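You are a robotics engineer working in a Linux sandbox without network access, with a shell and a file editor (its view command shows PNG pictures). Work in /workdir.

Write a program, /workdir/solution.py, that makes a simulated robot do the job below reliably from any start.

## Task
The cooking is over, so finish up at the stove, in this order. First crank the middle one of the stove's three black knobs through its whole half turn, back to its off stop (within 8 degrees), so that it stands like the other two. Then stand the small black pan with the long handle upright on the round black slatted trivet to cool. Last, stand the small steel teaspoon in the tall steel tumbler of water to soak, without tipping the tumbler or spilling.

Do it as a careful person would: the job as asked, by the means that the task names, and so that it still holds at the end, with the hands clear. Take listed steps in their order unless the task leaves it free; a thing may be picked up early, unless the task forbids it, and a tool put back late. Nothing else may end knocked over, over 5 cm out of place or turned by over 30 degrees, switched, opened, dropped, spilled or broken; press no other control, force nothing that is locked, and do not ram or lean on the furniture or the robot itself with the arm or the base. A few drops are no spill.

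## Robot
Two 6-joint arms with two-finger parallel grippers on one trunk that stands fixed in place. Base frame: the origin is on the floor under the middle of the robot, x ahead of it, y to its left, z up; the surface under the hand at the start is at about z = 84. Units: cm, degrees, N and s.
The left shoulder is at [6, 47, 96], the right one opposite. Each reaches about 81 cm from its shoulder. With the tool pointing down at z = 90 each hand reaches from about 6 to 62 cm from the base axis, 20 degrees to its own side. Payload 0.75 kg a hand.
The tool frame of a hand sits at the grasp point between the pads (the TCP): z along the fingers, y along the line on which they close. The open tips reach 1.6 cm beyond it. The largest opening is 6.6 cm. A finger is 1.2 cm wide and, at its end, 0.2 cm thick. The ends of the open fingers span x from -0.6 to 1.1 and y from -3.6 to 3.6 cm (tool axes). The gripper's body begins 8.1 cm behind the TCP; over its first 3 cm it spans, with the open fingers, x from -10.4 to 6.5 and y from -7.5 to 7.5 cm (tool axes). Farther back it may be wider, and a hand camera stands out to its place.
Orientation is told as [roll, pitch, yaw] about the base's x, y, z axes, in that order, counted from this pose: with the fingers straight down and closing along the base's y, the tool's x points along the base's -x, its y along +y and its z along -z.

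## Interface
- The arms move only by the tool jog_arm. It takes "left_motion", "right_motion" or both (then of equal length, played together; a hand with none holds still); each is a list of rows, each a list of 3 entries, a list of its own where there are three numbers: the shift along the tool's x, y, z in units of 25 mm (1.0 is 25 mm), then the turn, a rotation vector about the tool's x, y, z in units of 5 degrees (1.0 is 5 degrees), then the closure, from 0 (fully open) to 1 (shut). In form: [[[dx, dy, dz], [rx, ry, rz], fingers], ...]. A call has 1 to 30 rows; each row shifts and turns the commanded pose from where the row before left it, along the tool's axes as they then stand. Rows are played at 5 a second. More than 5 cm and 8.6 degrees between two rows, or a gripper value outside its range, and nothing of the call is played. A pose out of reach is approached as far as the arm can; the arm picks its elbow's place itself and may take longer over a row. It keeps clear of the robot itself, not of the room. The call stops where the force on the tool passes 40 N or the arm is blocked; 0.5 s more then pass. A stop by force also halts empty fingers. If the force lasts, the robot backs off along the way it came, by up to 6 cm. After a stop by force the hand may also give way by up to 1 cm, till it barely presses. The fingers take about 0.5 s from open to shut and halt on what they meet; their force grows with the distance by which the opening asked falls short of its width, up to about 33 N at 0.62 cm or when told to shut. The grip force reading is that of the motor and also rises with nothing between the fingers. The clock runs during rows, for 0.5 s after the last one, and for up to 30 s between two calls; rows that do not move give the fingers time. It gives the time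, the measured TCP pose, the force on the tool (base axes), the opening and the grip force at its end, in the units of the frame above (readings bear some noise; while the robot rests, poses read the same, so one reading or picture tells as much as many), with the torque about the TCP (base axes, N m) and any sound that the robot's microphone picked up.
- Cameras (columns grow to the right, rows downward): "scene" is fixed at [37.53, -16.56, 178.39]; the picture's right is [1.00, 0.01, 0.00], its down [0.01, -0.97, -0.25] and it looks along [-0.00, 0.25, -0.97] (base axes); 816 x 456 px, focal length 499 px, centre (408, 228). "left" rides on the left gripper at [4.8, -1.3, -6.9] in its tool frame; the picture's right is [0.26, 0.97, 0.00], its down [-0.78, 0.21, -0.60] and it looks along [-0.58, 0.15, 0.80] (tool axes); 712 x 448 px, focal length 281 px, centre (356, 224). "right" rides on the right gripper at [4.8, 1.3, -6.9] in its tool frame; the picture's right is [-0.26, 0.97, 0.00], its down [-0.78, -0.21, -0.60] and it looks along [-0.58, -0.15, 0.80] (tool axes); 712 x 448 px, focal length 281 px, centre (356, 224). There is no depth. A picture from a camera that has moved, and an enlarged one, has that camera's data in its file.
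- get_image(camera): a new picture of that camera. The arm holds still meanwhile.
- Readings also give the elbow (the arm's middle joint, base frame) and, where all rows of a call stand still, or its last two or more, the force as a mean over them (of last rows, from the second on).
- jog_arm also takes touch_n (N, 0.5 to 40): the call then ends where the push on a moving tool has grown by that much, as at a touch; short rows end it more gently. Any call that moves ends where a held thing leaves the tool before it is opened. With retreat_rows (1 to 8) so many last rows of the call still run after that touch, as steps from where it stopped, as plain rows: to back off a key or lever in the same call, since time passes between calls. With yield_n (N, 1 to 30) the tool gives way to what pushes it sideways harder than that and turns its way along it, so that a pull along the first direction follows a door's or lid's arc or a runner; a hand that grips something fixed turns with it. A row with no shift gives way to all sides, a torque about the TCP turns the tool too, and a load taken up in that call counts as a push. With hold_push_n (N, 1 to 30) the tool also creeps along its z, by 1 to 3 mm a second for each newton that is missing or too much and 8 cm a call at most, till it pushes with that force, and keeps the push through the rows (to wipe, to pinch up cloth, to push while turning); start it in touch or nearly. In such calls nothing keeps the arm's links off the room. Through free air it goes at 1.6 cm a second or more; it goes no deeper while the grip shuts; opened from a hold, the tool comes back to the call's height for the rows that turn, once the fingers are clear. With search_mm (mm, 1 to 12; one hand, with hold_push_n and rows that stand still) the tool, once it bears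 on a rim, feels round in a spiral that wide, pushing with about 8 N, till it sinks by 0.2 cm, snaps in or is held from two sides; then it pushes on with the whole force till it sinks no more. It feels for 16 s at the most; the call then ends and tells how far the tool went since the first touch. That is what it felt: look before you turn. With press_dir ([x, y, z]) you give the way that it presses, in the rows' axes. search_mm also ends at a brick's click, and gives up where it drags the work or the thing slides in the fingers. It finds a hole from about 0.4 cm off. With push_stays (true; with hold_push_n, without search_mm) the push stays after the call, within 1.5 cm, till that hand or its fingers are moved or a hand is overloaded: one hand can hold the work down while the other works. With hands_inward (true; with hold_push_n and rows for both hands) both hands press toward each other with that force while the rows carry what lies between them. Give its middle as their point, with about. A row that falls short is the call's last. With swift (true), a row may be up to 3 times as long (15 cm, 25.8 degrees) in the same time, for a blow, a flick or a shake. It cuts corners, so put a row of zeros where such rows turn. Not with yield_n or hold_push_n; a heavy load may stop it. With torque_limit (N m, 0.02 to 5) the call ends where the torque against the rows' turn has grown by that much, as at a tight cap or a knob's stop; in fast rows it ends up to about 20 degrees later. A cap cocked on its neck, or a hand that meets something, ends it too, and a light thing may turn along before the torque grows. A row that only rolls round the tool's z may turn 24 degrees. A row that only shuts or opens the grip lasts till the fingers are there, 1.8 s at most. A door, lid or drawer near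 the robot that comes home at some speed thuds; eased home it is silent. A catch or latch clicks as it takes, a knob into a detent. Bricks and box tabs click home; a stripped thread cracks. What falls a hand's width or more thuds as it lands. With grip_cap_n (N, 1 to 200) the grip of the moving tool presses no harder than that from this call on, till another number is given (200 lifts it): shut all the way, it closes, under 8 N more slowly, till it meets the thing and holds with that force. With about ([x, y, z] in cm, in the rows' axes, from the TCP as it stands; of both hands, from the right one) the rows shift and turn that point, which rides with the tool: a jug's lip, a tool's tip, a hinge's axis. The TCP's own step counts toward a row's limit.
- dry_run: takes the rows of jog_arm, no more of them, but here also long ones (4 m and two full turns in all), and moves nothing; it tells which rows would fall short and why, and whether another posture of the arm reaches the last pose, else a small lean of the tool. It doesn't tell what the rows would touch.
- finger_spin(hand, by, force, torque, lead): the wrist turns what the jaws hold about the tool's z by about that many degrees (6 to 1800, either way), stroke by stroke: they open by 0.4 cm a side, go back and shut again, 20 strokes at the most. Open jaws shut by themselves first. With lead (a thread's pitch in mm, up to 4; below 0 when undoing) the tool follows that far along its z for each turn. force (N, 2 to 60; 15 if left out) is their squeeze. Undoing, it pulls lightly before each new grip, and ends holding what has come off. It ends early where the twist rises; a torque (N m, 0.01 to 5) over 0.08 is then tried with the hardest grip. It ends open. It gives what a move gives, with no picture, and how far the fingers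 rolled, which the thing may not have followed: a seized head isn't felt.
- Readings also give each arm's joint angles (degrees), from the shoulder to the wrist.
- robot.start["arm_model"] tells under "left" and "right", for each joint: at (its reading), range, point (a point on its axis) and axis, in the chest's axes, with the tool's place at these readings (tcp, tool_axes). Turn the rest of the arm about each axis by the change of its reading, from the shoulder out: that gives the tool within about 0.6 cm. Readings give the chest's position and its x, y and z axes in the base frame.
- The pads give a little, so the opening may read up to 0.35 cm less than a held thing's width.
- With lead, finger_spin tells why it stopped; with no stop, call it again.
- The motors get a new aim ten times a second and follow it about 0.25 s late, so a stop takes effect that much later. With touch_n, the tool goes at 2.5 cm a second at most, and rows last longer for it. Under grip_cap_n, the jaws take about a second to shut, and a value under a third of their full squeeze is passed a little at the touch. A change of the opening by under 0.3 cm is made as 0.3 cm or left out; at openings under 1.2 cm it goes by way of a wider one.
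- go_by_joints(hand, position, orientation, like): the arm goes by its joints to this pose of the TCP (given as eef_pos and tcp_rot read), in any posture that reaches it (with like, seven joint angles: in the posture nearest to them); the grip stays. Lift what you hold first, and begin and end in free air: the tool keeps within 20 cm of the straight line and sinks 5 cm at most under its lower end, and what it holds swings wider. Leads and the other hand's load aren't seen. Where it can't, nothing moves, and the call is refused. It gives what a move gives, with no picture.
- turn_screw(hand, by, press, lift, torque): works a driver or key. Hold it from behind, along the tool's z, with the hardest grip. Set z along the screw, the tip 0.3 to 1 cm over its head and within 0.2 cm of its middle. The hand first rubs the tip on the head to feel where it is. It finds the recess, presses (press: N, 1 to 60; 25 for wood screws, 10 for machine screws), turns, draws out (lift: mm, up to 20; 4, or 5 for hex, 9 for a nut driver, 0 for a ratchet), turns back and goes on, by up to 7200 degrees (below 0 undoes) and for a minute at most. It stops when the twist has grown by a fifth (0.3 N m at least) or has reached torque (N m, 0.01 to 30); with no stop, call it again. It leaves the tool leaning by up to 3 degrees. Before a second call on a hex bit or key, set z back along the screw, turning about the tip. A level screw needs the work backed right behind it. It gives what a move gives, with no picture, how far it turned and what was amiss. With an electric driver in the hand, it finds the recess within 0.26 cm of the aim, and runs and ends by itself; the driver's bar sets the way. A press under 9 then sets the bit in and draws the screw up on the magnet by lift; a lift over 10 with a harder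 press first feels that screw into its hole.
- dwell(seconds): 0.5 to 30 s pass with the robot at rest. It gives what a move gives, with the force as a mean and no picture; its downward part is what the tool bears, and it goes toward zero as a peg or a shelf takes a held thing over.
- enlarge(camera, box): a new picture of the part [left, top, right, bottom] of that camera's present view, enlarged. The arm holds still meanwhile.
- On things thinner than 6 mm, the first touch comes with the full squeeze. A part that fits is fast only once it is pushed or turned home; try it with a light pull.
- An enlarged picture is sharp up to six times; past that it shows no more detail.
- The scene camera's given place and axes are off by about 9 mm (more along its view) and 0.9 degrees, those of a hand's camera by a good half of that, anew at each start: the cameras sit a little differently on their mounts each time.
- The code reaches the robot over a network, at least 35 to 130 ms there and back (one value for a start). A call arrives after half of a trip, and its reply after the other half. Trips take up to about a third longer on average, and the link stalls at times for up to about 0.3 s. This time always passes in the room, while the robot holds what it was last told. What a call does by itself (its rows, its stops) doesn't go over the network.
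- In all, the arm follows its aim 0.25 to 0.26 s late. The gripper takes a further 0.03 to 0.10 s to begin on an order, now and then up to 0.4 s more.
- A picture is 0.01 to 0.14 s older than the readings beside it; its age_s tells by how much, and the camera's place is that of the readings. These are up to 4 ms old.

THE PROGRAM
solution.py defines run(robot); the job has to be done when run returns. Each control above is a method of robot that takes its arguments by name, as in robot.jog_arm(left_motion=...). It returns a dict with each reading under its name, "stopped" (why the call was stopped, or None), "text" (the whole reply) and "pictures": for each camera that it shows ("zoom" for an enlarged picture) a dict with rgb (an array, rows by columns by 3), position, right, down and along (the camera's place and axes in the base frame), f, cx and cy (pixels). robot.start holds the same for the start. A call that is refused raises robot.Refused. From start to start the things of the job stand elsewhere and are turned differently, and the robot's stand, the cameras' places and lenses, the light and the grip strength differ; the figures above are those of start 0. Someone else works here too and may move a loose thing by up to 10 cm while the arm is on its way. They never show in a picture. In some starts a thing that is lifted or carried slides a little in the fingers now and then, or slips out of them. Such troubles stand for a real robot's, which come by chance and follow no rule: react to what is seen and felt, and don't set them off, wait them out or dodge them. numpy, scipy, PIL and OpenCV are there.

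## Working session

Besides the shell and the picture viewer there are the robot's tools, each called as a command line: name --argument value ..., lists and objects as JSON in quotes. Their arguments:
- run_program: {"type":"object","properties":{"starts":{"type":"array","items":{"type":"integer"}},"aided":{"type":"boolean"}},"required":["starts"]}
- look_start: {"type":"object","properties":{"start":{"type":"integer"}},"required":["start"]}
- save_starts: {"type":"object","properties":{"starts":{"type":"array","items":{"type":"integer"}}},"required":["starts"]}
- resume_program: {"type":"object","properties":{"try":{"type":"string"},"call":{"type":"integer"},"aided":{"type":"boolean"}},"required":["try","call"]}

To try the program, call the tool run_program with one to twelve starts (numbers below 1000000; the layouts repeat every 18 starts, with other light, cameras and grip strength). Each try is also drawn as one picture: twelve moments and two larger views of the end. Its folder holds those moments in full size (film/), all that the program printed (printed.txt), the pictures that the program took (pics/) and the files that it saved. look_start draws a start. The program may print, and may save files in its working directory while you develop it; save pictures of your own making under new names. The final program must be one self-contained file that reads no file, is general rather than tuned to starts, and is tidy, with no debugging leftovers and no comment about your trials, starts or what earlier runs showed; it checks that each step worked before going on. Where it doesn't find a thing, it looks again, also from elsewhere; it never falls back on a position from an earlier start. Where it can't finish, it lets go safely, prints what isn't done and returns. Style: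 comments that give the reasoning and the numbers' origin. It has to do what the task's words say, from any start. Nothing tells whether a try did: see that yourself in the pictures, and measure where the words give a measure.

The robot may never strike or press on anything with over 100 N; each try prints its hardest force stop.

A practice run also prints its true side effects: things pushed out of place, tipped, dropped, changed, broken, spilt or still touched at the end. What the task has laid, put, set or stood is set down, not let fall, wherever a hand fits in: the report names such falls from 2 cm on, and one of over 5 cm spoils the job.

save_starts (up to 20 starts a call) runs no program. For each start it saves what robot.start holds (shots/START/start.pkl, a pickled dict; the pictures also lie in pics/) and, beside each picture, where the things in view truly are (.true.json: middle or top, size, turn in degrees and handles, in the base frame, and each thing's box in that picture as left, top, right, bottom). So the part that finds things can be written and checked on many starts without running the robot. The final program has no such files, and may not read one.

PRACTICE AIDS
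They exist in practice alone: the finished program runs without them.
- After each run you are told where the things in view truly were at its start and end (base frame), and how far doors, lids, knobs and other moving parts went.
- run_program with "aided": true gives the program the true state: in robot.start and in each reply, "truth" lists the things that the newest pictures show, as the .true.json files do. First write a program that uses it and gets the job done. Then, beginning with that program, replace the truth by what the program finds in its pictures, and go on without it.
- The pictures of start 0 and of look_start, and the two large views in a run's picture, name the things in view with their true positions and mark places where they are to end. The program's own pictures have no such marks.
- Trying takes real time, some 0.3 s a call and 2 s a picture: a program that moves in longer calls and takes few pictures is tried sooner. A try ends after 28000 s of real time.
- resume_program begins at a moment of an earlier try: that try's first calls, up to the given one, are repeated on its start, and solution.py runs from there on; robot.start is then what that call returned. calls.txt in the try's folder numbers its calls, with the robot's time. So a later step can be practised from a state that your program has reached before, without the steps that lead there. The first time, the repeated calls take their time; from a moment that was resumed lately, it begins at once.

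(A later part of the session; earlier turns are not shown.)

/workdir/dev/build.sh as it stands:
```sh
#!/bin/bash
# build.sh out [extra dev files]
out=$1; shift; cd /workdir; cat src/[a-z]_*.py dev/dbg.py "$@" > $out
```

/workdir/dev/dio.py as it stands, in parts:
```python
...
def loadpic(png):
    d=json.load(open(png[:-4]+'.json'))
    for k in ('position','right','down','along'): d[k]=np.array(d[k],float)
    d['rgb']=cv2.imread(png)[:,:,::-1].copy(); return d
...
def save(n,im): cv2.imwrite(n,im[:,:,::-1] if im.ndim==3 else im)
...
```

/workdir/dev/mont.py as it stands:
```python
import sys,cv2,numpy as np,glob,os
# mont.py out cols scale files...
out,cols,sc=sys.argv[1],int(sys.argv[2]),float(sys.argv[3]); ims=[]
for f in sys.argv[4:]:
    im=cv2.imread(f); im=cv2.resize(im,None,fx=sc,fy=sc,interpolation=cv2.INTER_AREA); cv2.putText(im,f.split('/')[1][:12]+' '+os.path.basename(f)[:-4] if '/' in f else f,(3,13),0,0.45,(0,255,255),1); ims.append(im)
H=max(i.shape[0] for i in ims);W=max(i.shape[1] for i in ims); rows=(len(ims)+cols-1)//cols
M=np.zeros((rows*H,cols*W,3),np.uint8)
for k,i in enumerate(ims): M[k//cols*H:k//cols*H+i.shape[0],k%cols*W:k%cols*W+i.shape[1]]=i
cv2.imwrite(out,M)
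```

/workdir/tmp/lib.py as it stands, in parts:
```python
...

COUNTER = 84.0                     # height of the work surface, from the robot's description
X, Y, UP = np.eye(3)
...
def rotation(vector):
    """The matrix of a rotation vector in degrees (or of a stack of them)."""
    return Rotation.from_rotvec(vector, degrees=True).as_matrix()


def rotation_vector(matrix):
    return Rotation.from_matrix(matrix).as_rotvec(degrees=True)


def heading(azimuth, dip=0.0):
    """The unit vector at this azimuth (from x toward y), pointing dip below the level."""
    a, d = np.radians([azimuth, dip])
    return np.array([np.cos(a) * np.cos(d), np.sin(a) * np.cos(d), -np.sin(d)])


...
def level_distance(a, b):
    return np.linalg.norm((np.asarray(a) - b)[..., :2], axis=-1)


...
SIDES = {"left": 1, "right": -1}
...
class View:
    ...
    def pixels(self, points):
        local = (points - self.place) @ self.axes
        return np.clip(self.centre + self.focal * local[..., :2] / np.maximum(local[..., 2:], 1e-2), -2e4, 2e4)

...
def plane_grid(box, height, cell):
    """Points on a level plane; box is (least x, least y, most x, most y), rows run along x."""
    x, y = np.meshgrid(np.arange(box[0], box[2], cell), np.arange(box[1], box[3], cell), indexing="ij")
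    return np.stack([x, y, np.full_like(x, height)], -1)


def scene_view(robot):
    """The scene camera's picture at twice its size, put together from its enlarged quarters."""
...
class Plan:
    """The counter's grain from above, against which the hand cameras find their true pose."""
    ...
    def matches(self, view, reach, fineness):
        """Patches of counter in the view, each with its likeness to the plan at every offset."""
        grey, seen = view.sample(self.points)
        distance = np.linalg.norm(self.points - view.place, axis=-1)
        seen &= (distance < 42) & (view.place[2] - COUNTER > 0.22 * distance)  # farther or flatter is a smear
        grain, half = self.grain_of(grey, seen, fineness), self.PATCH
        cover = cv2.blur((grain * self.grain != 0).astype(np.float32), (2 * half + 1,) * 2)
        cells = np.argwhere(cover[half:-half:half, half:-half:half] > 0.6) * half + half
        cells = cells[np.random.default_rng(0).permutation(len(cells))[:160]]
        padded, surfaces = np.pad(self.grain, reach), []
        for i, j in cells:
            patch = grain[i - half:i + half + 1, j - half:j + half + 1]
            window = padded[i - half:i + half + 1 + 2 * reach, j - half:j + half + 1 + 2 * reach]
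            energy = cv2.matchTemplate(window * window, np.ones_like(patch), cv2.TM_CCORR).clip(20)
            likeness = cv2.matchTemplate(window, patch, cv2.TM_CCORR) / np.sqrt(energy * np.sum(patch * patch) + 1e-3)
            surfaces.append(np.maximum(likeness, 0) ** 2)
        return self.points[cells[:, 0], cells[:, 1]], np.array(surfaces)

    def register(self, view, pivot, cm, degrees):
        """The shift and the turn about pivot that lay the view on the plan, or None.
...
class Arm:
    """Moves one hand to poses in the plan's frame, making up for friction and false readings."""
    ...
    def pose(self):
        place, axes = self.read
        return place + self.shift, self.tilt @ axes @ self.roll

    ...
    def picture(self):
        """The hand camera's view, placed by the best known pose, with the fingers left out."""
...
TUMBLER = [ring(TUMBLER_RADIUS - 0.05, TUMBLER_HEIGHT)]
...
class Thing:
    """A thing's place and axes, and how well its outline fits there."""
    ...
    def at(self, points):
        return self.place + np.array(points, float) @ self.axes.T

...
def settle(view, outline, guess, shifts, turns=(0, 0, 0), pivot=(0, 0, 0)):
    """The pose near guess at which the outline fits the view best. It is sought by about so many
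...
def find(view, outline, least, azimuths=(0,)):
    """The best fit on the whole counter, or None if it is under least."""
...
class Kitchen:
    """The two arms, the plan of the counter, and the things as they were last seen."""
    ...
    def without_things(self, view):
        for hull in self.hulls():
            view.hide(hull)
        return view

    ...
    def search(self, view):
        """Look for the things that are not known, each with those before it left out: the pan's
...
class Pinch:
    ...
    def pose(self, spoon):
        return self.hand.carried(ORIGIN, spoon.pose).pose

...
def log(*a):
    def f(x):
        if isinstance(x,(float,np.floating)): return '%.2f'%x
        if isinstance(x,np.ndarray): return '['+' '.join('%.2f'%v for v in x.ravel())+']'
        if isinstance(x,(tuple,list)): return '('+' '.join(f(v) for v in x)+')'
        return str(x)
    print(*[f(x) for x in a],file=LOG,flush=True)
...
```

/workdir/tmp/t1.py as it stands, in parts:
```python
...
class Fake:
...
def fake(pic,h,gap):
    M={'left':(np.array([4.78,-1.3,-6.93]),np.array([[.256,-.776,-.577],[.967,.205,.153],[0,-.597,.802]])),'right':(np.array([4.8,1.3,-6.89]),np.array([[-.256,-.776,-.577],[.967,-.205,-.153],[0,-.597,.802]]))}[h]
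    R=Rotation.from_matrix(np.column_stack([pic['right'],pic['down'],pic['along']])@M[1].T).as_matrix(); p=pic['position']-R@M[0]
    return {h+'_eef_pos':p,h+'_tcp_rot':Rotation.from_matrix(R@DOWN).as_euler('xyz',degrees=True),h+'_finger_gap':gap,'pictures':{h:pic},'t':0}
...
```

```bash
cd /workdir && cat src/i_pan.py dev/dbg.py dev/lg.sh dev/replay.py; ls runs | tail -8; ls runs/024_start6 runs/024_start6/pics | head -120
```

```text
# ----------------------------------------------------------------------------- step 2: the pan

PAN_GRIP = np.array([-5.9, 0, 3.0])
PAN_CARRY = 3.4  # over the counter: clear of the trivet, and no hard fall should it slip
PAN_OFFSET = 1.8  # the handle draws the pan's weight this far from the bowl's middle


def rim_pose(pan, flip):
    """The hand astride the pan's wall, which leans out by 14 degrees, opposite the handle. Taken
    by that round handle, the heavy pan would swivel between the narrow pads."""
    return pan.at(PAN_GRIP), pan.axes @ pointing(0, 90 - 14, 90 * flip)


def towed(pan, tumbler):
    """The pan drawn back along its handle till that has room beside the tumbler. The pads turn
    the pan by some degrees as they shut, which swings the handle's end by centimetres."""
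    tow = np.clip(2.2 - distance_to_tumbler(handle_points(pan), tumbler), 0, 2.5)
    return Thing(pan.at(-tow * X), pan.axes)


def pan_way(pan, trivet, azimuth):
    """The pan's poses on the way to above the trivet. It turns late, when its handle is free."""
    start, end = (np.array([*place[:2], COUNTER + PAN_CARRY])
                  for place in (pan.place, trivet.place - PAN_OFFSET * heading(azimuth)))
    turn = wrapped(azimuth - pan.azimuth)
    count = int(max(level_distance(start, end) / 1.3, abs(turn) / 3.5)) + 1
    return [Thing(start + (end - start) * part, rotation((pan.azimuth + turn * part ** 2) * UP))
            for part in np.linspace(0, 1, count + 1)[1:]]


def plan_pan(kitchen):
    """The arm, its way round, and the handle's last azimuth: at best to the back, out of the way."""
    pan, tumbler, plans = kitchen.pan, kitchen.tumbler, []
    for azimuth in range(-180, 180, 20):
        way = pan_way(towed(pan, tumbler), kitchen.trivet, azimuth)
        gap = min(distance_to_tumbler(np.vstack([handle_points(pose), pose.drum(PAN_RADIUS, 4)]), tumbler) for pose in way)
        for arm, flip in itertools.product(kitchen.arms.values(), (1, -1)):
            hands = [rim_pose(pose, flip) for pose in [pan] + way[::-3]]
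            room = min(distance_to_tumbler(hand_points(*hand), tumbler) for hand in hands)
            danger = 3 * max(arm.strain(*hand) for hand in hands) + max(0, 1.5 - gap) + max(0, 3 - room)
            outside = flip == SIDES[arm.side]  # the camera then has the pan's wall before its floor
            plans.append((danger + outside + abs(azimuth) / 120, danger, arm, flip, azimuth))
    _, danger, *plan = min(plans, key=lambda plan: plan[0])
    log("pan plan", danger, plan[0].side, plan[1:])
    if danger > 3:
        raise Trouble("the pan cannot be reached and carried safely")
    return plan


def see_pan(kitchen, arm):
    """Find the standing pan from close by. By the trivet it may lie with one side on its edge."""
    pan, view = kitchen.pan, kitchen.look(arm)
    loose = level_distance(pan.place, kitchen.trivet.place) < TRIVET_RADIUS + PAN_RADIUS - 1
    seen = settle(view, PAN, pan, (0.6, 0.6, 0.7 * loose), (5 * loose, 5 * loose, 0), PAN_HEIGHT * UP)
    log("see pan", seen.fit, seen.place - pan.place, loose, tru(arm.reply, "pan"))
    if seen.fit < 0.42 or level_distance(seen.place, pan.place) > 2:
        raise Trouble("the pan is no longer where it was seen")
    kitchen.pan = seen


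def see_held_pan(kitchen, load):
    """Measure how the pan has sagged and swung about the pads. Only its floor shows well now."""
    arm = load.arm
    kitchen.pan = load.now()
    view = kitchen.look(arm)
    near, far = (settle(view, PAN[2:], load.unslipped(), (0, 0, 0), turns, PAN_GRIP) for turns in ((0, 1.5, 1.5), (0, 5, 4)))
    seen = far if far.fit > near.fit + 0.1 else near
    turn = rotation_vector(load.unslipped().axes.T @ seen.axes)
    log("held pan", arm.reading["t"], seen.fit, seen.place, turn, "tilt", np.degrees(np.arccos(seen.axes[2, 2])), seen.azimuth, "gap", arm.gap, tru(arm.reply, "pan"))
    if arm.gap < 0.1 or seen.fit < 0.35 or np.abs(turn).max() > 16:
        raise Trouble("the pan has slipped in the fingers")
    kitchen.pan = seen
    load.update(seen)


def take_pan(kitchen, arm, flip):
    kitchen.travel(kitchen.ready(arm), *rim_pose(kitchen.pan, flip))
    arm.set_gap(OPENING)
    for back in (9, 3.8):  # the last look is from just over the rim, since someone may move the pan
        place, axes = rim_pose(kitchen.pan, flip)
        arm.move(place - back * axes[:, 2], axes)
        see_pan(kitchen, arm)
    place, axes = rim_pose(kitchen.pan, flip)
    arm.set_gap(3)
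    arm.move(place - 3.4 * axes[:, 2], axes, within=0.25, step=1)
    arm.move(place, axes, step=0.7, tries=1, free=False)
    pan = towed(kitchen.pan, kitchen.tumbler)
    arm.move(pan.at(PAN_GRIP - 1.2 * X * (pan.place != kitchen.pan.place).any()), step=0.4, tries=1, free=False)  # the inner finger tows
    arm.move(pan.at(PAN_GRIP), step=0.4, tries=1, free=False)
    arm.set_gap(0, grip_cap_n=200)
    kitchen.pan = pan
    seen = settle(kitchen.look(arm), PAN[2:], pan, (0.3, 0, 0), (0, 0, 5), PAN_GRIP)
    log("gripped", arm.gap, seen.fit, seen.place - pan.place, seen.azimuth, tru(arm.reply, "pan"), tru(arm.reply, "tumbler"))
    return Load(arm, seen if seen.fit > 0.35 else pan)


def carry_pan(kitchen, load, azimuth):
    """Bring the held pan level over the trivet, wherever that is by now."""
    arm, pan = load.arm, load.now()
    if not 0.1 < arm.gap < 1:
        raise Trouble("the fingers did not get the pan's wall")
    for height in (pan.place[2] + 1.2, COUNTER + PAN_CARRY):  # on the first centimetre the arm learns the weight
        arm.move(*load.hand_for(Thing([*pan.place[:2], height], rotation(pan.azimuth * UP))), within=0.35, step=0.6)
        see_held_pan(kitchen, load)
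    for _ in range(3):
        way = pan_way(load.now(), kitchen.trivet, azimuth)
        for first in range(0, len(way), 9):
            arm.follow([load.hand_for(pose) for pose in way[first:first + 9]])
            see_held_pan(kitchen, load)
        view = scene_view(kitchen.robot)
        view.hide(kitchen.pan.drum(PAN_RADIUS + 0.3, PAN_HEIGHT))
        trivet = find(view, TRIVET, 0.42)
        log("trivet at hover", trivet and (trivet.place - kitchen.trivet.place, trivet.fit))
        if not trivet or level_distance(trivet.place, kitchen.trivet.place) < 1:
            return
        kitchen.trivet = trivet


def let_pan_go(kitchen, load, unloaded):
    """Lower the pan onto whatever is under it, open, and draw the fingers out along its wall."""
    arm, pan = load.arm, load.now()
    floor = COUNTER + TRIVET_HEIGHT * (level_distance(pan.place, kitchen.trivet.place) < TRIVET_RADIUS + 4)
    if arm.gap > 0.1:
        place, axes = load.hand_for(Thing([*pan.place[:2], floor], rotation(pan.azimuth * UP)))
        arm.move(place, axes, step=0.4, tries=1, free=False)
        arm.sag = unloaded  # hands the weight over
        arm.move(place - 0.15 * UP, axes, step=0.4, tries=1, free=False)
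        log("set down", arm.pose()[0] - place, tru(arm.reading, "pan"))
    arm.sag = unloaded
    arm.set_gap(2.2)
    place, axes = arm.pose()
    log("opened", tru(arm.reading, "pan"), tru(arm.reading, "trivet"))
    arm.move(place - 5 * axes[:, 2], step=1, tries=1)


def pan_on_trivet(kitchen):
    """Whether the pan's floor (4.3 cm in radius) and its middle (5.9 cm toward the handle) are well within the trivet."""
    pan, trivet = kitchen.pan, kitchen.trivet
    return level_distance(pan.place, trivet.place) < 4.2 and level_distance(pan.at(5.9 * X), trivet.place) < 5.5


def stand_pan_on_trivet(kitchen):
    kitchen.need("tumbler")
    arm, flip, azimuth = plan_pan(kitchen)
    load = take_pan(kitchen, arm, flip)
    unloaded = arm.sag
    try:
        carry_pan(kitchen, load, azimuth)
    finally:
        let_pan_go(kitchen, load, unloaded)




np.set_printoptions(precision=2, suppress=True, linewidth=250, legacy='1.25')
import sys as _s
LOG=_s.stdout if __name__=='lib' else open('log.txt','w')
def log(*a):
    def f(x):
        if isinstance(x,(float,np.floating)): return '%.2f'%x
        if isinstance(x,np.ndarray): return '['+' '.join('%.2f'%v for v in x.ravel())+']'
        if isinstance(x,(tuple,list)): return '('+' '.join(f(v) for v in x)+')'
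        return str(x)
    print(*[f(x) for x in a],file=LOG,flush=True)
def truth(r,name):
    t=r.get('truth') or []
    t=t['things'] if isinstance(t,dict) else t
    return ([x for x in t if x['name']==name and 'centre' in x]+[None])[0]
def lagrec(side,*a):
    if __name__!='lib':
        import json; print(json.dumps([side]+[x.tolist() if isinstance(x,np.ndarray) else x for x in a]),file=open('lag.txt','a'))
def tru(r,n):
    t=truth(r,{'pan':'small black tempering pan','spoon':'teaspoon','tumbler':'steel tumbler'}.get(n,n))
    return 'T:%s -'%n if not t else 'T:%s %s yaw %s tilt %s z %s'%(n,t['centre'],t.get('yaw'),t.get('tilt'),t.get('foot_top_z'))
#!/bin/bash
# short log of a run
grep -v " move \| look \|^find\| swing \|^handle\|^survey\|fingers \[\|^knob \|^left T\|^laid\|^opened\|^see pan\|^watch" runs/$1/log.txt | sed 's/T:tumbler \(\[[^]]*\]\).*/tum \1/; s/T:spoon//; s/T:pan//' | cut -c1-${2:-200}
"""views of a run, posed as in its log"""
import sys,glob,re,os; sys.path[:0]=['dev','tmp']
import lib; from lib import *; import dio; from t1 import Fake,fake
def nums(s): return np.array([float(x) for x in re.findall(r'-?\d+\.?\d*',s)])
def looks(run):
    """(file, side, view, following lines)"""
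    L=open(run+'/log.txt').read().split('\n'); out=[]
    files={h:sorted(glob.glob(run+f'/pics/*_{h}.png'))[1:] for h in SIDES}; cs={}
    for i,l in enumerate(L):
        w=l.split()
        if len(w)>1 and w[1] in('fingers','look'):
            h=w[0]; f=files[h].pop(0)
            if w[1]=='fingers': cs[h]=nums(l); continue
            n=nums(l[l.index('shift'):]); g=re.search(r'gap (\d+\.\d+)',l); g=float(g[1]) if g else (lambda m:float(m[1]) if m else 6.59)(re.search(r'^held.*gap (\d+\.\d+)',L[i+1])); A=Arm(Fake(fake(dio.loadpic(f),h,g)),h)
            A.shift,A.tilt,A.roll=n[:3],rotation(n[3:6]),rotation(n[6]*UP); e=cs[h]; A.seat=A.given_seat[0]+e[:3],rotation(e[3:6] if len(e)>6 else np.zeros(3))@A.given_seat[1]
            out.append((f,h,A.picture(),L[i+1:i+3],A))
    return out
class Tiles:
    def __init__(s,run,k):
        z=sorted(glob.glob(run+'/pics/*_zoom.png'))[4*k:4*k+4]; s.z=[dio.loadpic(f) for f in z]
        s.s=dio.loadpic([f for f in sorted(glob.glob(run+'/pics/*_scene.png')) if f<z[0]][-1])
    def get_image(s,camera): return {'pictures':{'scene':s.s}}
    def enlarge(s,camera,box): return {'pictures':{'zoom':s.z.pop(0)}}
def scene(run,k=0): return scene_view(Tiles(run,k))
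def top(v,box,z,cell,gamma=.7):
    P=plane_grid(box,z,cell); im=cv2.remap(v.rgb,v.pixels(P).astype(np.float32),None,cv2.INTER_LINEAR)
    return (255*(im.clip(0,255)/255)**gamma).astype(np.uint8)[::-1,::-1].copy()
023_start0
023_start1
023_start10
023_start3
024_start1
024_start13
024_start3
024_start6
runs/024_start6:
calls.txt
film
film.png
log.txt
pics
printed.txt
solution.py

runs/024_start6/pics:
000_left.json
000_left.png
000_right.json
000_right.png
000_scene.json
000_scene.png
003_scene.json
003_scene.png
004_zoom.json
004_zoom.png
005_zoom.json
005_zoom.png
006_zoom.json
006_zoom.png
007_zoom.json
007_zoom.png
011_left.json
011_left.png
015_left.json
015_left.png
018_left.json
018_left.png
035_left.json
035_left.png
050_left.json
050_left.png
065_left.json
065_left.png
069_scene.json
069_scene.png
070_zoom.json
070_zoom.png
071_zoom.json
071_zoom.png
072_zoom.json
072_zoom.png
073_zoom.json
073_zoom.png
078_left.json
078_left.png
081_left.json
081_left.png
089_left.json
089_left.png
093_left.json
093_left.png
095_left.json
095_left.png
098_left.json
098_left.png
100_left.json
100_left.png
102_left.json
102_left.png
103_scene.json
103_scene.png
104_zoom.json
104_zoom.png
105_zoom.json
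105_zoom.png
106_zoom.json
106_zoom.png
107_zoom.json
107_zoom.png
115_scene.json
115_scene.png
116_zoom.json
116_zoom.png
117_zoom.json
117_zoom.png
118_zoom.json
118_zoom.png
119_zoom.json
119_zoom.png
124_left.json
124_left.png
127_left.json
127_left.png
131_scene.json
131_scene.png
132_zoom.json
132_zoom.png
133_zoom.json
133_zoom.png
134_zoom.json
134_zoom.png
135_zoom.json
135_zoom.png
140_left.json
140_left.png
143_left.json
143_left.png
152_left.json
152_left.png
156_left.json
156_left.png
165_left.json
165_left.png
171_scene.json
171_scene.png
172_zoom.json
172_zoom.png
173_zoom.json
173_zoom.png
174_zoom.json
174_zoom.png
175_zoom.json
175_zoom.png
178_right.json
178_right.png
```

```bash
cd /workdir && grep -n "" runs/024_start6/log.txt | sed -n '/soak plan/,$p' | grep -v " move \|find" | tail -42 | cut -c1-330; ls runs/024_start6/pics/*right.png
```

```text
134:swung [0.16 0.19 0.06] T:spoon [48.5, -1.6, 84.7] yaw -72.0 tilt 18 z [83.6, 85.9]
137:left look 212.10 fix ([0.04 -0.06 -0.01] [-0.15 0.14 -0.08]) shift [-0.53 0.78 0.24] tilt [-1.47 -1.14 0.34] roll 1.26 (160 0.50 99) gap 6.61
138:see spoon 0.81 [0.14 0.13 0.05] -72.82 14.30 T:spoon [48.4, -1.6, 84.7] yaw -72.0 tilt 18 z [83.6, 85.9]
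140:left look 215.50 fix ([-0.01 0.00 -0.03] [0.14 -0.18 0.14]) shift [-0.54 0.78 0.20] tilt [-1.33 -1.32 0.49] roll 1.28 (160 0.53 112) gap 6.61
141:see spoon 0.83 [0.13 -0.06 0.03] -72.90 16.72 T:spoon [48.4, -1.6, 84.7] yaw -72.0 tilt 18 z [83.6, 85.9]
144:spoon gripped 0.65 [0.10 -0.13 0.03] T:spoon [48.6, -1.6, 84.7] yaw -70.0 tilt 15 z [83.7, 85.8]
146:lifted 0.65 T:spoon [48.5, -1.4, 86.3] yaw -70.0 tilt 15 z [85.2, 87.5]
147:left look 232.10 fix ([-0.59 -0.59 -0.18] [-0.65 0.81 -1.57]) shift [-1.13 0.19 0.03] tilt [-1.98 -0.48 -1.10] roll 1.23 (95 0.31 44) gap 0.65
148:carried 0.65 T:spoon [41.0, 3.1, 85.9] yaw 21.0 tilt 15 z [84.6, 87.2]
150:laid 0.65 T:spoon [41.7, 3.7, 84.8] yaw 22.0 tilt 15 z [83.7, 85.8]
152:left T:spoon [41.7, 3.7, 84.7] yaw 22.0 tilt 18 z [83.6, 85.9]
154:left swing 242.10 [16.00 20.00 108.00] [0.33 -0.23 -0.27] None (67.60 -10.20 0.00 98.10 -0.40 94.50 70.10)
157:handle -2.50 1.10 0.70
160:survey ((pan ([36.35 28.88 85.80] -2.50 0.62)) (trivet ([37.80 29.31 84.00] 0.00 0.76)) (tumbler ([43.55 -16.19 84.00] 0.00 0.61)) (spoon ([38.34 3.45 84.00] 20.75 0.68)))
161:soak plan [38.34 3.45 84.00] 20.75 0.00 right 0
162:right swing 250.00 [48.00 -20.00 107.00] [-0.12 -0.05 1.03] None (50.40 4.20 0.00 112.40 -97.50 49.50 116.30)
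163:right fingers [-0.16 0.51 -0.26 -0.64 0.40 0.17] 1.00 0.24
164:right swing 253.50 [35.60 2.41 105.00] [-0.01 -0.35 0.69] None (69.00 23.30 0.00 68.20 -34.80 61.80 58.00)
166:right look 257.10 fix ([-1.15 1.99 0.09] [0.84 -2.13 0.83]) shift [-1.15 1.99 0.09] tilt [1.23 -1.98 0.39] roll -0.60 (160 0.49 118) gap 6.61
167:see spoon 0.64 [0.15 0.14 0.00] 20.61 4.90 T:spoon [41.7, 3.7, 84.7] yaw 22.0 tilt 18 z [83.6, 85.9]
169:right look 260.70 fix ([-0.13 0.08 0.08] [-0.13 0.22 0.07]) shift [-1.28 2.07 0.18] tilt [1.14 -1.75 0.41] roll -0.67 (160 0.40 103) gap 6.61
170:see spoon 0.79 [-0.00 0.20 0.00] 22.42 12.82 T:spoon [41.7, 3.7, 84.7] yaw 22.0 tilt 18 z [83.6, 85.9]
173:spoon gripped 0.14 [-0.01 0.04 0.16] T:spoon [41.5, 4.3, 85.3] yaw 34.0 tilt 92 z [83.0, 87.5]
175:lifted 0.14 T:spoon [39.7, 3.2, 90.4] yaw 33.0 tilt 92 z [88.2, 92.7]
176:right look 278.50 fix None shift [-1.28 2.07 0.18] tilt [1.14 -1.75 0.41] roll -0.67 (13 0.24 4) gap 0.14
177:see tumbler 0.14 0.87 [-1.95 0.09 0.00] T:spoon [35.4, -17.9, 105.8] yaw -115.0 tilt 100 z [98.7, 112.8]
178:left swing 281.00 [34.09 -1.98 105.00] [-0.40 0.33 0.72] None (59.00 12.40 0.00 87.20 2.50 32.30 -2.50)
180:left look 284.80 fix ([0.27 0.59 0.46] [-0.01 -0.11 0.97]) shift [-0.87 0.78 0.49] tilt [-1.89 -0.77 -0.30] roll 0.98 (136 0.63 118) gap 6.61
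182:right look 288.20 fix ([0.79 0.11 0.22] [-0.41 -1.76 -0.69]) shift [-0.50 2.18 0.40] tilt [0.17 -3.51 0.24] roll 0.08 (50 0.63 39) gap 0.14
183:watch tumbler 0.94 [1.53 0.66 0.00]
184:hanging 0.14 ((0.52 [-0.19 -1.70 14.63] [88.13 3.27 13.80]) (0.33 [-1.14 1.39 14.75] [-93.13 -1.08 -17.49])) T:spoon [42.6, -17.5, 105.5] yaw -116.0 tilt 101 z [98.5, 112.6]
186:right look 290.80 fix ([-0.12 0.13 0.05] [0.39 0.05 0.31]) shift [-0.62 2.31 0.45] tilt [0.45 -3.46 0.62] roll 0.22 (40 0.65 31) gap 0.14
187:watch tumbler 0.94 [1.55 0.65 0.00]
188:hanging 0.14 ((0.65 [-0.17 -0.08 13.82] [88.13 3.27 13.80]) (0.39 [-1.41 3.05 14.37] [-83.95 -3.67 -18.65])) T:spoon [41.9, -16.0, 104.8] yaw -89.0 tilt 100 z [97.8, 111.8]
190:down 0.14 [0.50 0.08 0.94] (1.60 1.90 0.90) T:spoon [42.2, -15.6, 91.6] yaw -89.0 tilt 100 z [84.6, 98.5] T:tumbler [42.4, -16.7, 89.6] yaw -90.0 tilt 17 z [83.4, 95.9]
193:end T:spoon [45.1, -15.6, 91.0] yaw -143.0 tilt 98 z [83.9, 98.0] T:tumbler [44.1, -16.9, 89.2] yaw -86.0 tilt 0 z [84.0, 94.4]
194:watch tumbler 0.87 [1.56 0.83 0.00]
195:stands [0.66 0.34 0.81 0.34 0.49 0.26 0.37 0.28 0.35 0.20 0.06 0.83 0.19 0.52 0.29 0.40]
196:left swing 306.70 [16.00 20.00 108.00] [0.25 -0.36 -0.33] None (68.30 -9.30 0.00 98.20 0.20 93.30 69.40)
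197:right swing 309.70 [16.00 -20.00 108.00] [0.13 0.04 -0.49] None (64.50 -15.20 0.00 104.30 2.60 93.60 64.80)
200:handle -2.50 1.10 0.70
203:survey ((pan ([36.34 28.88 85.80] -2.50 0.64)) (trivet ([37.80 29.31 84.00] 0.00 0.77)) (tumbler ([43.69 -16.05 84.00] 0.00 0.62)) (spoon None))
runs/024_start6/pics/000_right.png
runs/024_start6/pics/178_right.png
runs/024_start6/pics/183_right.png
runs/024_start6/pics/186_right.png
runs/024_start6/pics/195_right.png
runs/024_start6/pics/202_right.png
runs/024_start6/pics/205_right.png
```

```bash
cd /workdir && for r in runs/02[234]_*; do echo "== $r"; tac $r/log.txt | sed -n '1,/^soak plan/p;' | tac | grep -A400 "^lifted" | grep "look\|see tumbler\|watch\|hanging\|^down\|^end" | sed 's/shift.*roll [-0-9.]* //' | cut -c1-220 | head -12;  grep "^survey" $r/log.txt | tail -2 | grep -o "(tumbler[^)]*)"; done
```

```text
== runs/022_start14
(tumbler ([46.95 -11.82 84.00] 0.00)
(tumbler ([46.95 -11.79 84.00] 0.00)
== runs/022_start2
(tumbler ([45.39 -11.58 84.00] 0.00)
(tumbler ([45.35 -11.58 84.00] 0.00)
== runs/022_start4
left look 245.40 fix None (49 0.10 3) gap 0.69
(tumbler ([44.48 -14.46 84.00] 0.00)
(tumbler ([44.31 -14.32 84.00] 0.00)
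== runs/023_start0
(tumbler ([43.96 -18.64 84.00] 0.00)
(tumbler ([43.84 -18.51 84.00] 0.00)
== runs/023_start1
(tumbler ([44.80 -13.30 84.00] 0.00)
(tumbler ([44.84 -13.45 84.00] 0.00)
== runs/023_start10
(tumbler ([42.12 -18.03 84.00] 0.00)
(tumbler ([42.12 -18.03 84.00] 0.00)
== runs/023_start3
(tumbler ([42.73 -16.14 84.00] 0.00)
(tumbler ([42.72 -16.14 84.00] 0.00)
== runs/024_start1
right look 547.50 fix ([0.68 0.26 0.32] [-0.44 -0.61 0.28]) (89 0.57 63) gap 0.63
see tumbler 0.63 0.66 [0.08 0.11 0.00] T:spoon [35.7, -12.0, 105.5] yaw -66.0 tilt 92 z [98.4, 112.5]
left look 553.40 fix ([0.11 0.95 0.15] [0.58 -0.40 0.93]) (152 0.69 140) gap 6.57
right look 557.10 fix ([0.27 0.03 0.12] [-0.04 0.16 -0.03]) (149 0.55 99) gap 0.63
watch tumbler 0.84 [-0.09 0.33 0.00]
hanging 0.63 ((0.33 [-0.26 0.27 14.65] [-0.00 -2.16 0.00])) T:spoon [44.1, -12.0, 105.3] yaw -70.0 tilt 92 z [98.2, 112.3]
down 0.15 [0.31 -0.01 0.85] (-0.50 -3.20 0.10) T:spoon [44.0, -12.4, 91.3] yaw -94.0 tilt 101 z [84.3, 98.3] T:tumbler [44.0, -12.0, 89.2] yaw -90.0 tilt 0 z [84.0, 94.4]
end T:spoon [43.6, -10.4, 90.8] yaw -84.0 tilt 117 z [84.2, 97.3] T:tumbler [44.0, -12.0, 89.2] yaw -90.0 tilt 0 z [84.0, 94.4]
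watch tumbler 0.74 [-0.12 0.36 0.00]
(tumbler ([44.82 -13.40 84.00] 0.00 0.82)
(tumbler ([44.86 -13.47 84.00] 0.00 0.78)
== runs/024_start13
(tumbler ([41.21 -12.92 84.00] 0.00 0.73)
(tumbler ([41.21 -12.92 84.00] 0.00 0.73)
== runs/024_start3
right look 307.40 fix ([0.46 0.30 0.95] [-0.27 -0.52 -0.54]) (114 0.46 70) gap 0.66
see tumbler 0.66 0.72 [0.31 0.31 0.00] T:spoon [35.6, -17.5, 105.8] yaw 26.0 tilt 91 z [98.8, 112.8]
left look 312.80 fix ([0.78 0.28 0.72] [-0.96 -0.60 -0.48]) (145 0.60 105) gap 6.59
right look 316.30 fix ([-0.14 -0.37 -0.30] [0.12 -0.11 0.18]) (160 0.53 101) gap 0.66
watch tumbler 0.84 [-0.24 0.19 0.00]
hanging 0.66 ((0.44 [-0.03 -0.26 14.28] [-0.00 -0.44 0.00])) T:spoon [44.1, -17.3, 105.1] yaw 109.0 tilt 90 z [98.1, 112.1]
down 0.66 [0.11 0.12 0.52] (-0.80 -0.50 -2.20) T:spoon [44.1, -16.8, 91.4] yaw 69.0 tilt 90 z [84.4, 98.4] T:tumbler [44.0, -17.0, 89.2] yaw -90.0 tilt 0 z [84.0, 94.4]
end T:spoon [46.0, -17.2, 91.1] yaw 166.0 tilt 74 z [84.1, 98.0] T:tumbler [44.0, -17.0, 89.2] yaw -90.0 tilt 0 z [84.0, 94.4]
watch tumbler 0.74 [-0.26 0.26 0.00]
(tumbler ([42.72 -16.14 84.00] 0.00 0.84)
(tumbler ([42.67 -15.90 84.00] 0.00 0.81)
== runs/024_start6
right look 278.50 fix None (13 0.24 4) gap 0.14
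see tumbler 0.14 0.87 [-1.95 0.09 0.00] T:spoon [35.4, -17.9, 105.8] yaw -115.0 tilt 100 z [98.7, 112.8]
left look 284.80 fix ([0.27 0.59 0.46] [-0.01 -0.11 0.97]) (136 0.63 118) gap 6.61
right look 288.20 fix ([0.79 0.11 0.22] [-0.41 -1.76 -0.69]) (50 0.63 39) gap 0.14
watch tumbler 0.94 [1.53 0.66 0.00]
hanging 0.14 ((0.52 [-0.19 -1.70 14.63] [88.13 3.27 13.80]) (0.33 [-1.14 1.39 14.75] [-93.13 -1.08 -17.49])) T:spoon [42.6, -17.5, 105.5] yaw -116.0 tilt 101 z [98.5, 112.6]
right look 290.80 fix ([-0.12 0.13 0.05] [0.39 0.05 0.31]) (40 0.65 31) gap 0.14
watch tumbler 0.94 [1.55 0.65 0.00]
hanging 0.14 ((0.65 [-0.17 -0.08 13.82] [88.13 3.27 13.80]) (0.39 [-1.41 3.05 14.37] [-83.95 -3.67 -18.65])) T:spoon [41.9, -16.0, 104.8] yaw -89.0 tilt 100 z [97.8, 111.8]
down 0.14 [0.50 0.08 0.94] (1.60 1.90 0.90) T:spoon [42.2, -15.6, 91.6] yaw -89.0 tilt 100 z [84.6, 98.5] T:tumbler [42.4, -16.7, 89.6] yaw -90.0 tilt 17 z [83.4, 95.9]
end T:spoon [45.1, -15.6, 91.0] yaw -143.0 tilt 98 z [83.9, 98.0] T:tumbler [44.1, -16.9, 89.2] yaw -86.0 tilt 0 z [84.0, 94.4]
watch tumbler 0.87 [1.56 0.83 0.00]
(tumbler ([43.55 -16.19 84.00] 0.00 0.61)
(tumbler ([43.69 -16.05 84.00] 0.00 0.62)
```

```bash
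cd /workdir && python3 dev/mont.py tmp/m.png 2 0.9 runs/024_start6/pics/195_right.png runs/024_start6/pics/205_right.png $(ls runs/024_start6/pics/*_left.png | tail -4 | head -1) $(ls runs/024_start6/pics/*_left.png | tail -2 | head -1)
```

```text
(no output)
```

View /workdir/tmp/m.png

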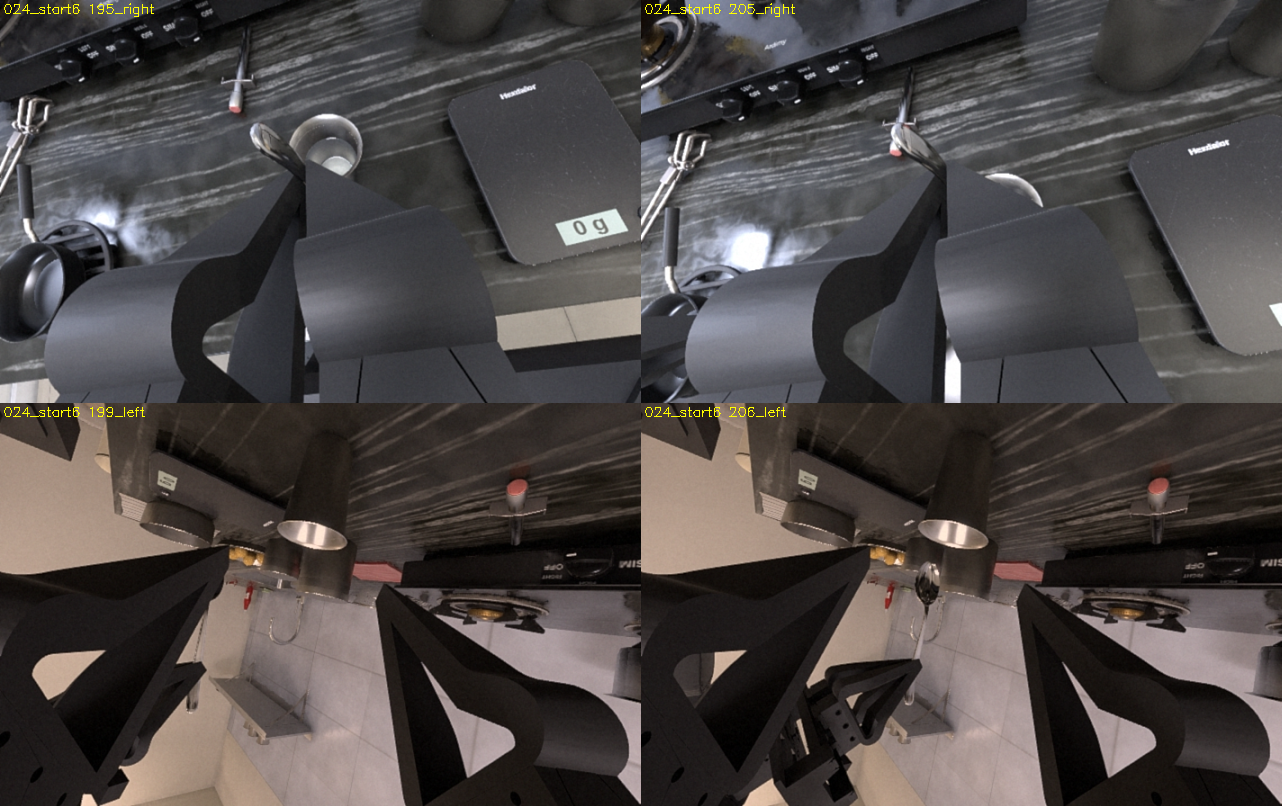

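```bash
cd /workdir && cat > dev/replay.py <<'E'
"""views of a run, posed as in its log"""
import sys,glob,re,os; sys.path[:0]=['dev','tmp']
import lib; from lib import *; import dio; from t1 import Fake,fake
def nums(s): return np.array([float(x) for x in re.findall(r'-?\d+\.?\d*',s)])
def looks(run,which=lambda l,nxt:True):
    """(file, side, view, following lines, arm, log line index)"""
    L=open(run+'/log.txt').read().split('\n'); out=[]
    files={h:sorted(glob.glob(run+f'/pics/*_{h}.png'))[1:] for h in SIDES}; cs={}; last={}
    for i,l in enumerate(L):
        w=l.split()
        if l.startswith('watch tumbler'):
            h='left'; l=last[h]
        elif len(w)>1 and w[1] in('fingers','look'): h=w[0]
        else: continue
        f=files[h].pop(0)
        if w[1]=='fingers': cs[h]=nums(l); continue
        last[h]=l
        if not which(L[i],L[i+1]): continue
        n=nums(l[l.index('shift'):]); g=re.search(r'gap (\d+\.\d+)',l); g=float(g[1]) if g else 6.59; A=Arm(Fake(fake(dio.loadpic(f),h,g)),h)
        A.shift,A.tilt,A.roll=n[:3],rotation(n[3:6]),rotation(n[6]*UP); e=cs[h]; A.seat=A.given_seat[0]+e[:3],rotation(e[3:6] if len(e)>6 else np.zeros(3))@A.given_seat[1]
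        out.append((f,h,A.picture(),L[i:i+3],A,i))
    return out
class Tiles:
    def __init__(s,run,k):
        z=sorted(glob.glob(run+'/pics/*_zoom.png'))[4*k:][:4]; s.z=[dio.loadpic(f) for f in z]
        s.s=dio.loadpic([f for f in sorted(glob.glob(run+'/pics/*_scene.png')) if f<z[0]][-1])
    def get_image(s,camera): return {'pictures':{'scene':s.s}}
    def enlarge(s,camera,box): return {'pictures':{'zoom':s.z.pop(0)}}
def scene(run,k=0): return scene_view(Tiles(run,k))
def scene_before(run,f):
    z=sorted(glob.glob(run+'/pics/*_zoom.png')); return scene(run,len([x for x in z if x<f])//4-1)
def top(v,box,z,cell,gamma=.7):
    P=plane_grid(box,z,cell); im=cv2.remap(v.rgb,v.pixels(P).astype(np.float32),None,cv2.INTER_LINEAR)
    return (255*(im.clip(0,255)/255)**gamma).astype(np.uint8)[::-1,::-1].copy()
E
cat > tmp/tw.py <<'E'
import sys; sys.path[:0]=['dev','tmp']
from replay import *
lib.LOG=open('/dev/null','w')
for run in sys.argv[1:]:
    run='runs/'+run
    got=looks(run,lambda l,n:l.startswith('watch tumbler') or n.startswith('see tumbler'))
    for f,h,v,L,A,i in got[:2]:
        K=Kitchen.__new__(Kitchen); K.pan=K.trivet=K.tumbler=K.spoon=None
        s=scene_before(run,f); K.search(copy.deepcopy(s)); plan=Plan(K.without_things(s))
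        t=settle(v,TUMBLER,K.tumbler,(0.6,0.6,0))
        false=[settle(v,TUMBLER,Thing(K.tumbler.place+d*heading(a)),(.5,.5,0)) for d in (4,7,10) for a in range(0,360,45)]
        gs=[K.tumbler.place+d*heading(a) for d in (4,7,10) for a in range(0,360,45)]
        print(run,h,'fit %.2f'%t.fit,t.place-K.tumbler.place,'false',np.sort([x.fit for x,g in zip(false,gs) if level_distance(x.place,g)<1.8])[::-1][:5])
        if h=='right':
            for far in (42,48,55):
                lib.FAR=far; w=K.without_things(copy.deepcopy(v)); r=plan.register(w,A.pose()[0],.7,2.0); w.clear=v.clear
                t=settle(w,TUMBLER,K.tumbler,(0.6,0.6,0))
                print('   ',far,r and (r[0],rotation_vector(r[1])),plan.quality,t.place-K.tumbler.place)
E
dev/build.sh tmp/lib.py && sed -i 's/(distance < 42)/(distance < FAR)/; s/^COUNTER = /FAR=42\nCOUNTER = /' tmp/lib.py && (for r in 024_start1 024_start3 024_start6 024_start13; do python3 tmp/tw.py $r > tmp/o_$r.txt 2>&1 & done; wait; cat tmp/o_024*.txt)
```

```text
runs/024_start1 right fit 0.67 [0.08 0.11 0.  ] false [0.34 0.33 0.3  0.28 0.25]
    42 (array([-0.  , -0.  ,  0.02]), array([-0.01, -0.  ,  0.01])) (92, 0.5608874, 64) [0.09 0.11 0.  ]
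    48 (array([ 0.  , -0.02,  0.04]), array([0.01, 0.03, 0.02])) (160, 0.5445987, 107) [0.1  0.09 0.  ]
    55 (array([ 0.03, -0.05,  0.14]), array([0.1 , 0.15, 0.08])) (160, 0.57101524, 115) [0.12 0.09 0.  ]
runs/024_start1 left fit 0.84 [-0.01  0.44  0.  ] false [0.36 0.29 0.29 0.28 0.25]
runs/024_start13 right fit 0.62 [ 0.14 -0.09  0.  ] false [0.33 0.27 0.22 0.21 0.21]
    42 (array([-0.  , -0.04,  0.  ]), array([0.05, 0.01, 0.03])) (104, 0.54324853, 72) [ 0.14 -0.11  0.  ]
    48 (array([ 0.  , -0.01, -0.01]), array([0.  , 0.01, 0.01])) (160, 0.56786644, 112) [ 0.14 -0.1   0.  ]
    55 (array([ 0.  , -0.01, -0.  ]), array([-0.  ,  0.01,  0.  ])) (160, 0.54936075, 112) [ 0.14 -0.1   0.  ]
runs/024_start13 left fit 0.60 [0.14 0.27 0.  ] false [0.3  0.29 0.29 0.27 0.27]
runs/024_start3 right fit 0.72 [0.31 0.32 0.  ] false [0.35 0.33 0.32 0.29 0.27]
    42 (array([-0.  ,  0.02,  0.  ]), array([-0.02,  0.  , -0.  ])) (116, 0.4505545, 70) [0.31 0.33 0.  ]
    48 (array([-0.  ,  0.01,  0.  ]), array([-0.01, -0.  ,  0.  ])) (160, 0.54069245, 107) [0.31 0.33 0.  ]
    55 (array([-0.01, -0.12,  0.07]), array([0.24, 0.04, 0.13])) (160, 0.55807257, 112) [0.32 0.28 0.  ]
runs/024_start3 left fit 0.84 [0.06 0.49 0.  ] false [0.29 0.28 0.28 0.27 0.26]
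runs/024_start6 right fit 0.87 [-1.92  0.03  0.  ] false [0.62 0.45 0.3  0.27 0.27]
    42 None (12, 0.28774464, 5) [-1.92  0.03  0.  ]
    48 (array([ 1.02, -0.06,  0.82]), array([ 0.29, -1.13, -0.37])) (99, 0.63108444, 83) [0.02 0.   0.  ]
    55 (array([1.06, 0.03, 1.07]), array([ 0.1 , -0.85, -0.51])) (160, 0.6841024, 140) [0.1  0.04 0.  ]
runs/024_start6 left fit 0.94 [-0.43  0.75  0.  ] false [0.29 0.28 0.28 0.27 0.24]
```

```bash
cd /workdir && cat > tmp/ts.py <<'E'
import sys; sys.path[:0]=['dev','tmp']
from replay import *
import pickle
lib.LOG=open('/dev/null','w')
rows=[[],[]]; keep=[]
for run in sys.argv[1:]:
    run='runs/'+run
    n=len(glob.glob(run+'/pics/*_zoom.png'))//4
    for r,k in enumerate((0,n-1)):
        s=scene(run,k); t=find(s,TUMBLER,0.3)
        K=Kitchen.__new__(Kitchen); K.pan=K.trivet=K.tumbler=K.spoon=None; K.search(copy.deepcopy(s)); t=K.tumbler
        c=s.pixels(t.at(10.4*UP)).astype(int); im=s.rgb[c[1]-75:c[1]+75,c[0]-75:c[0]+75]
        rows[r].append(cv2.resize((255*(im.clip(0,255)/255)**.7).astype(np.uint8),None,fx=1.6,fy=1.6,interpolation=cv2.INTER_CUBIC))
from PIL import Image
Image.fromarray(np.vstack([np.hstack(r) for r in rows])).save('tmp/m.png')
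E
python3 tmp/ts.py 024_start1 024_start3 024_start6 024_start13 023_start3 023_start10
```

```text
(no output)
```

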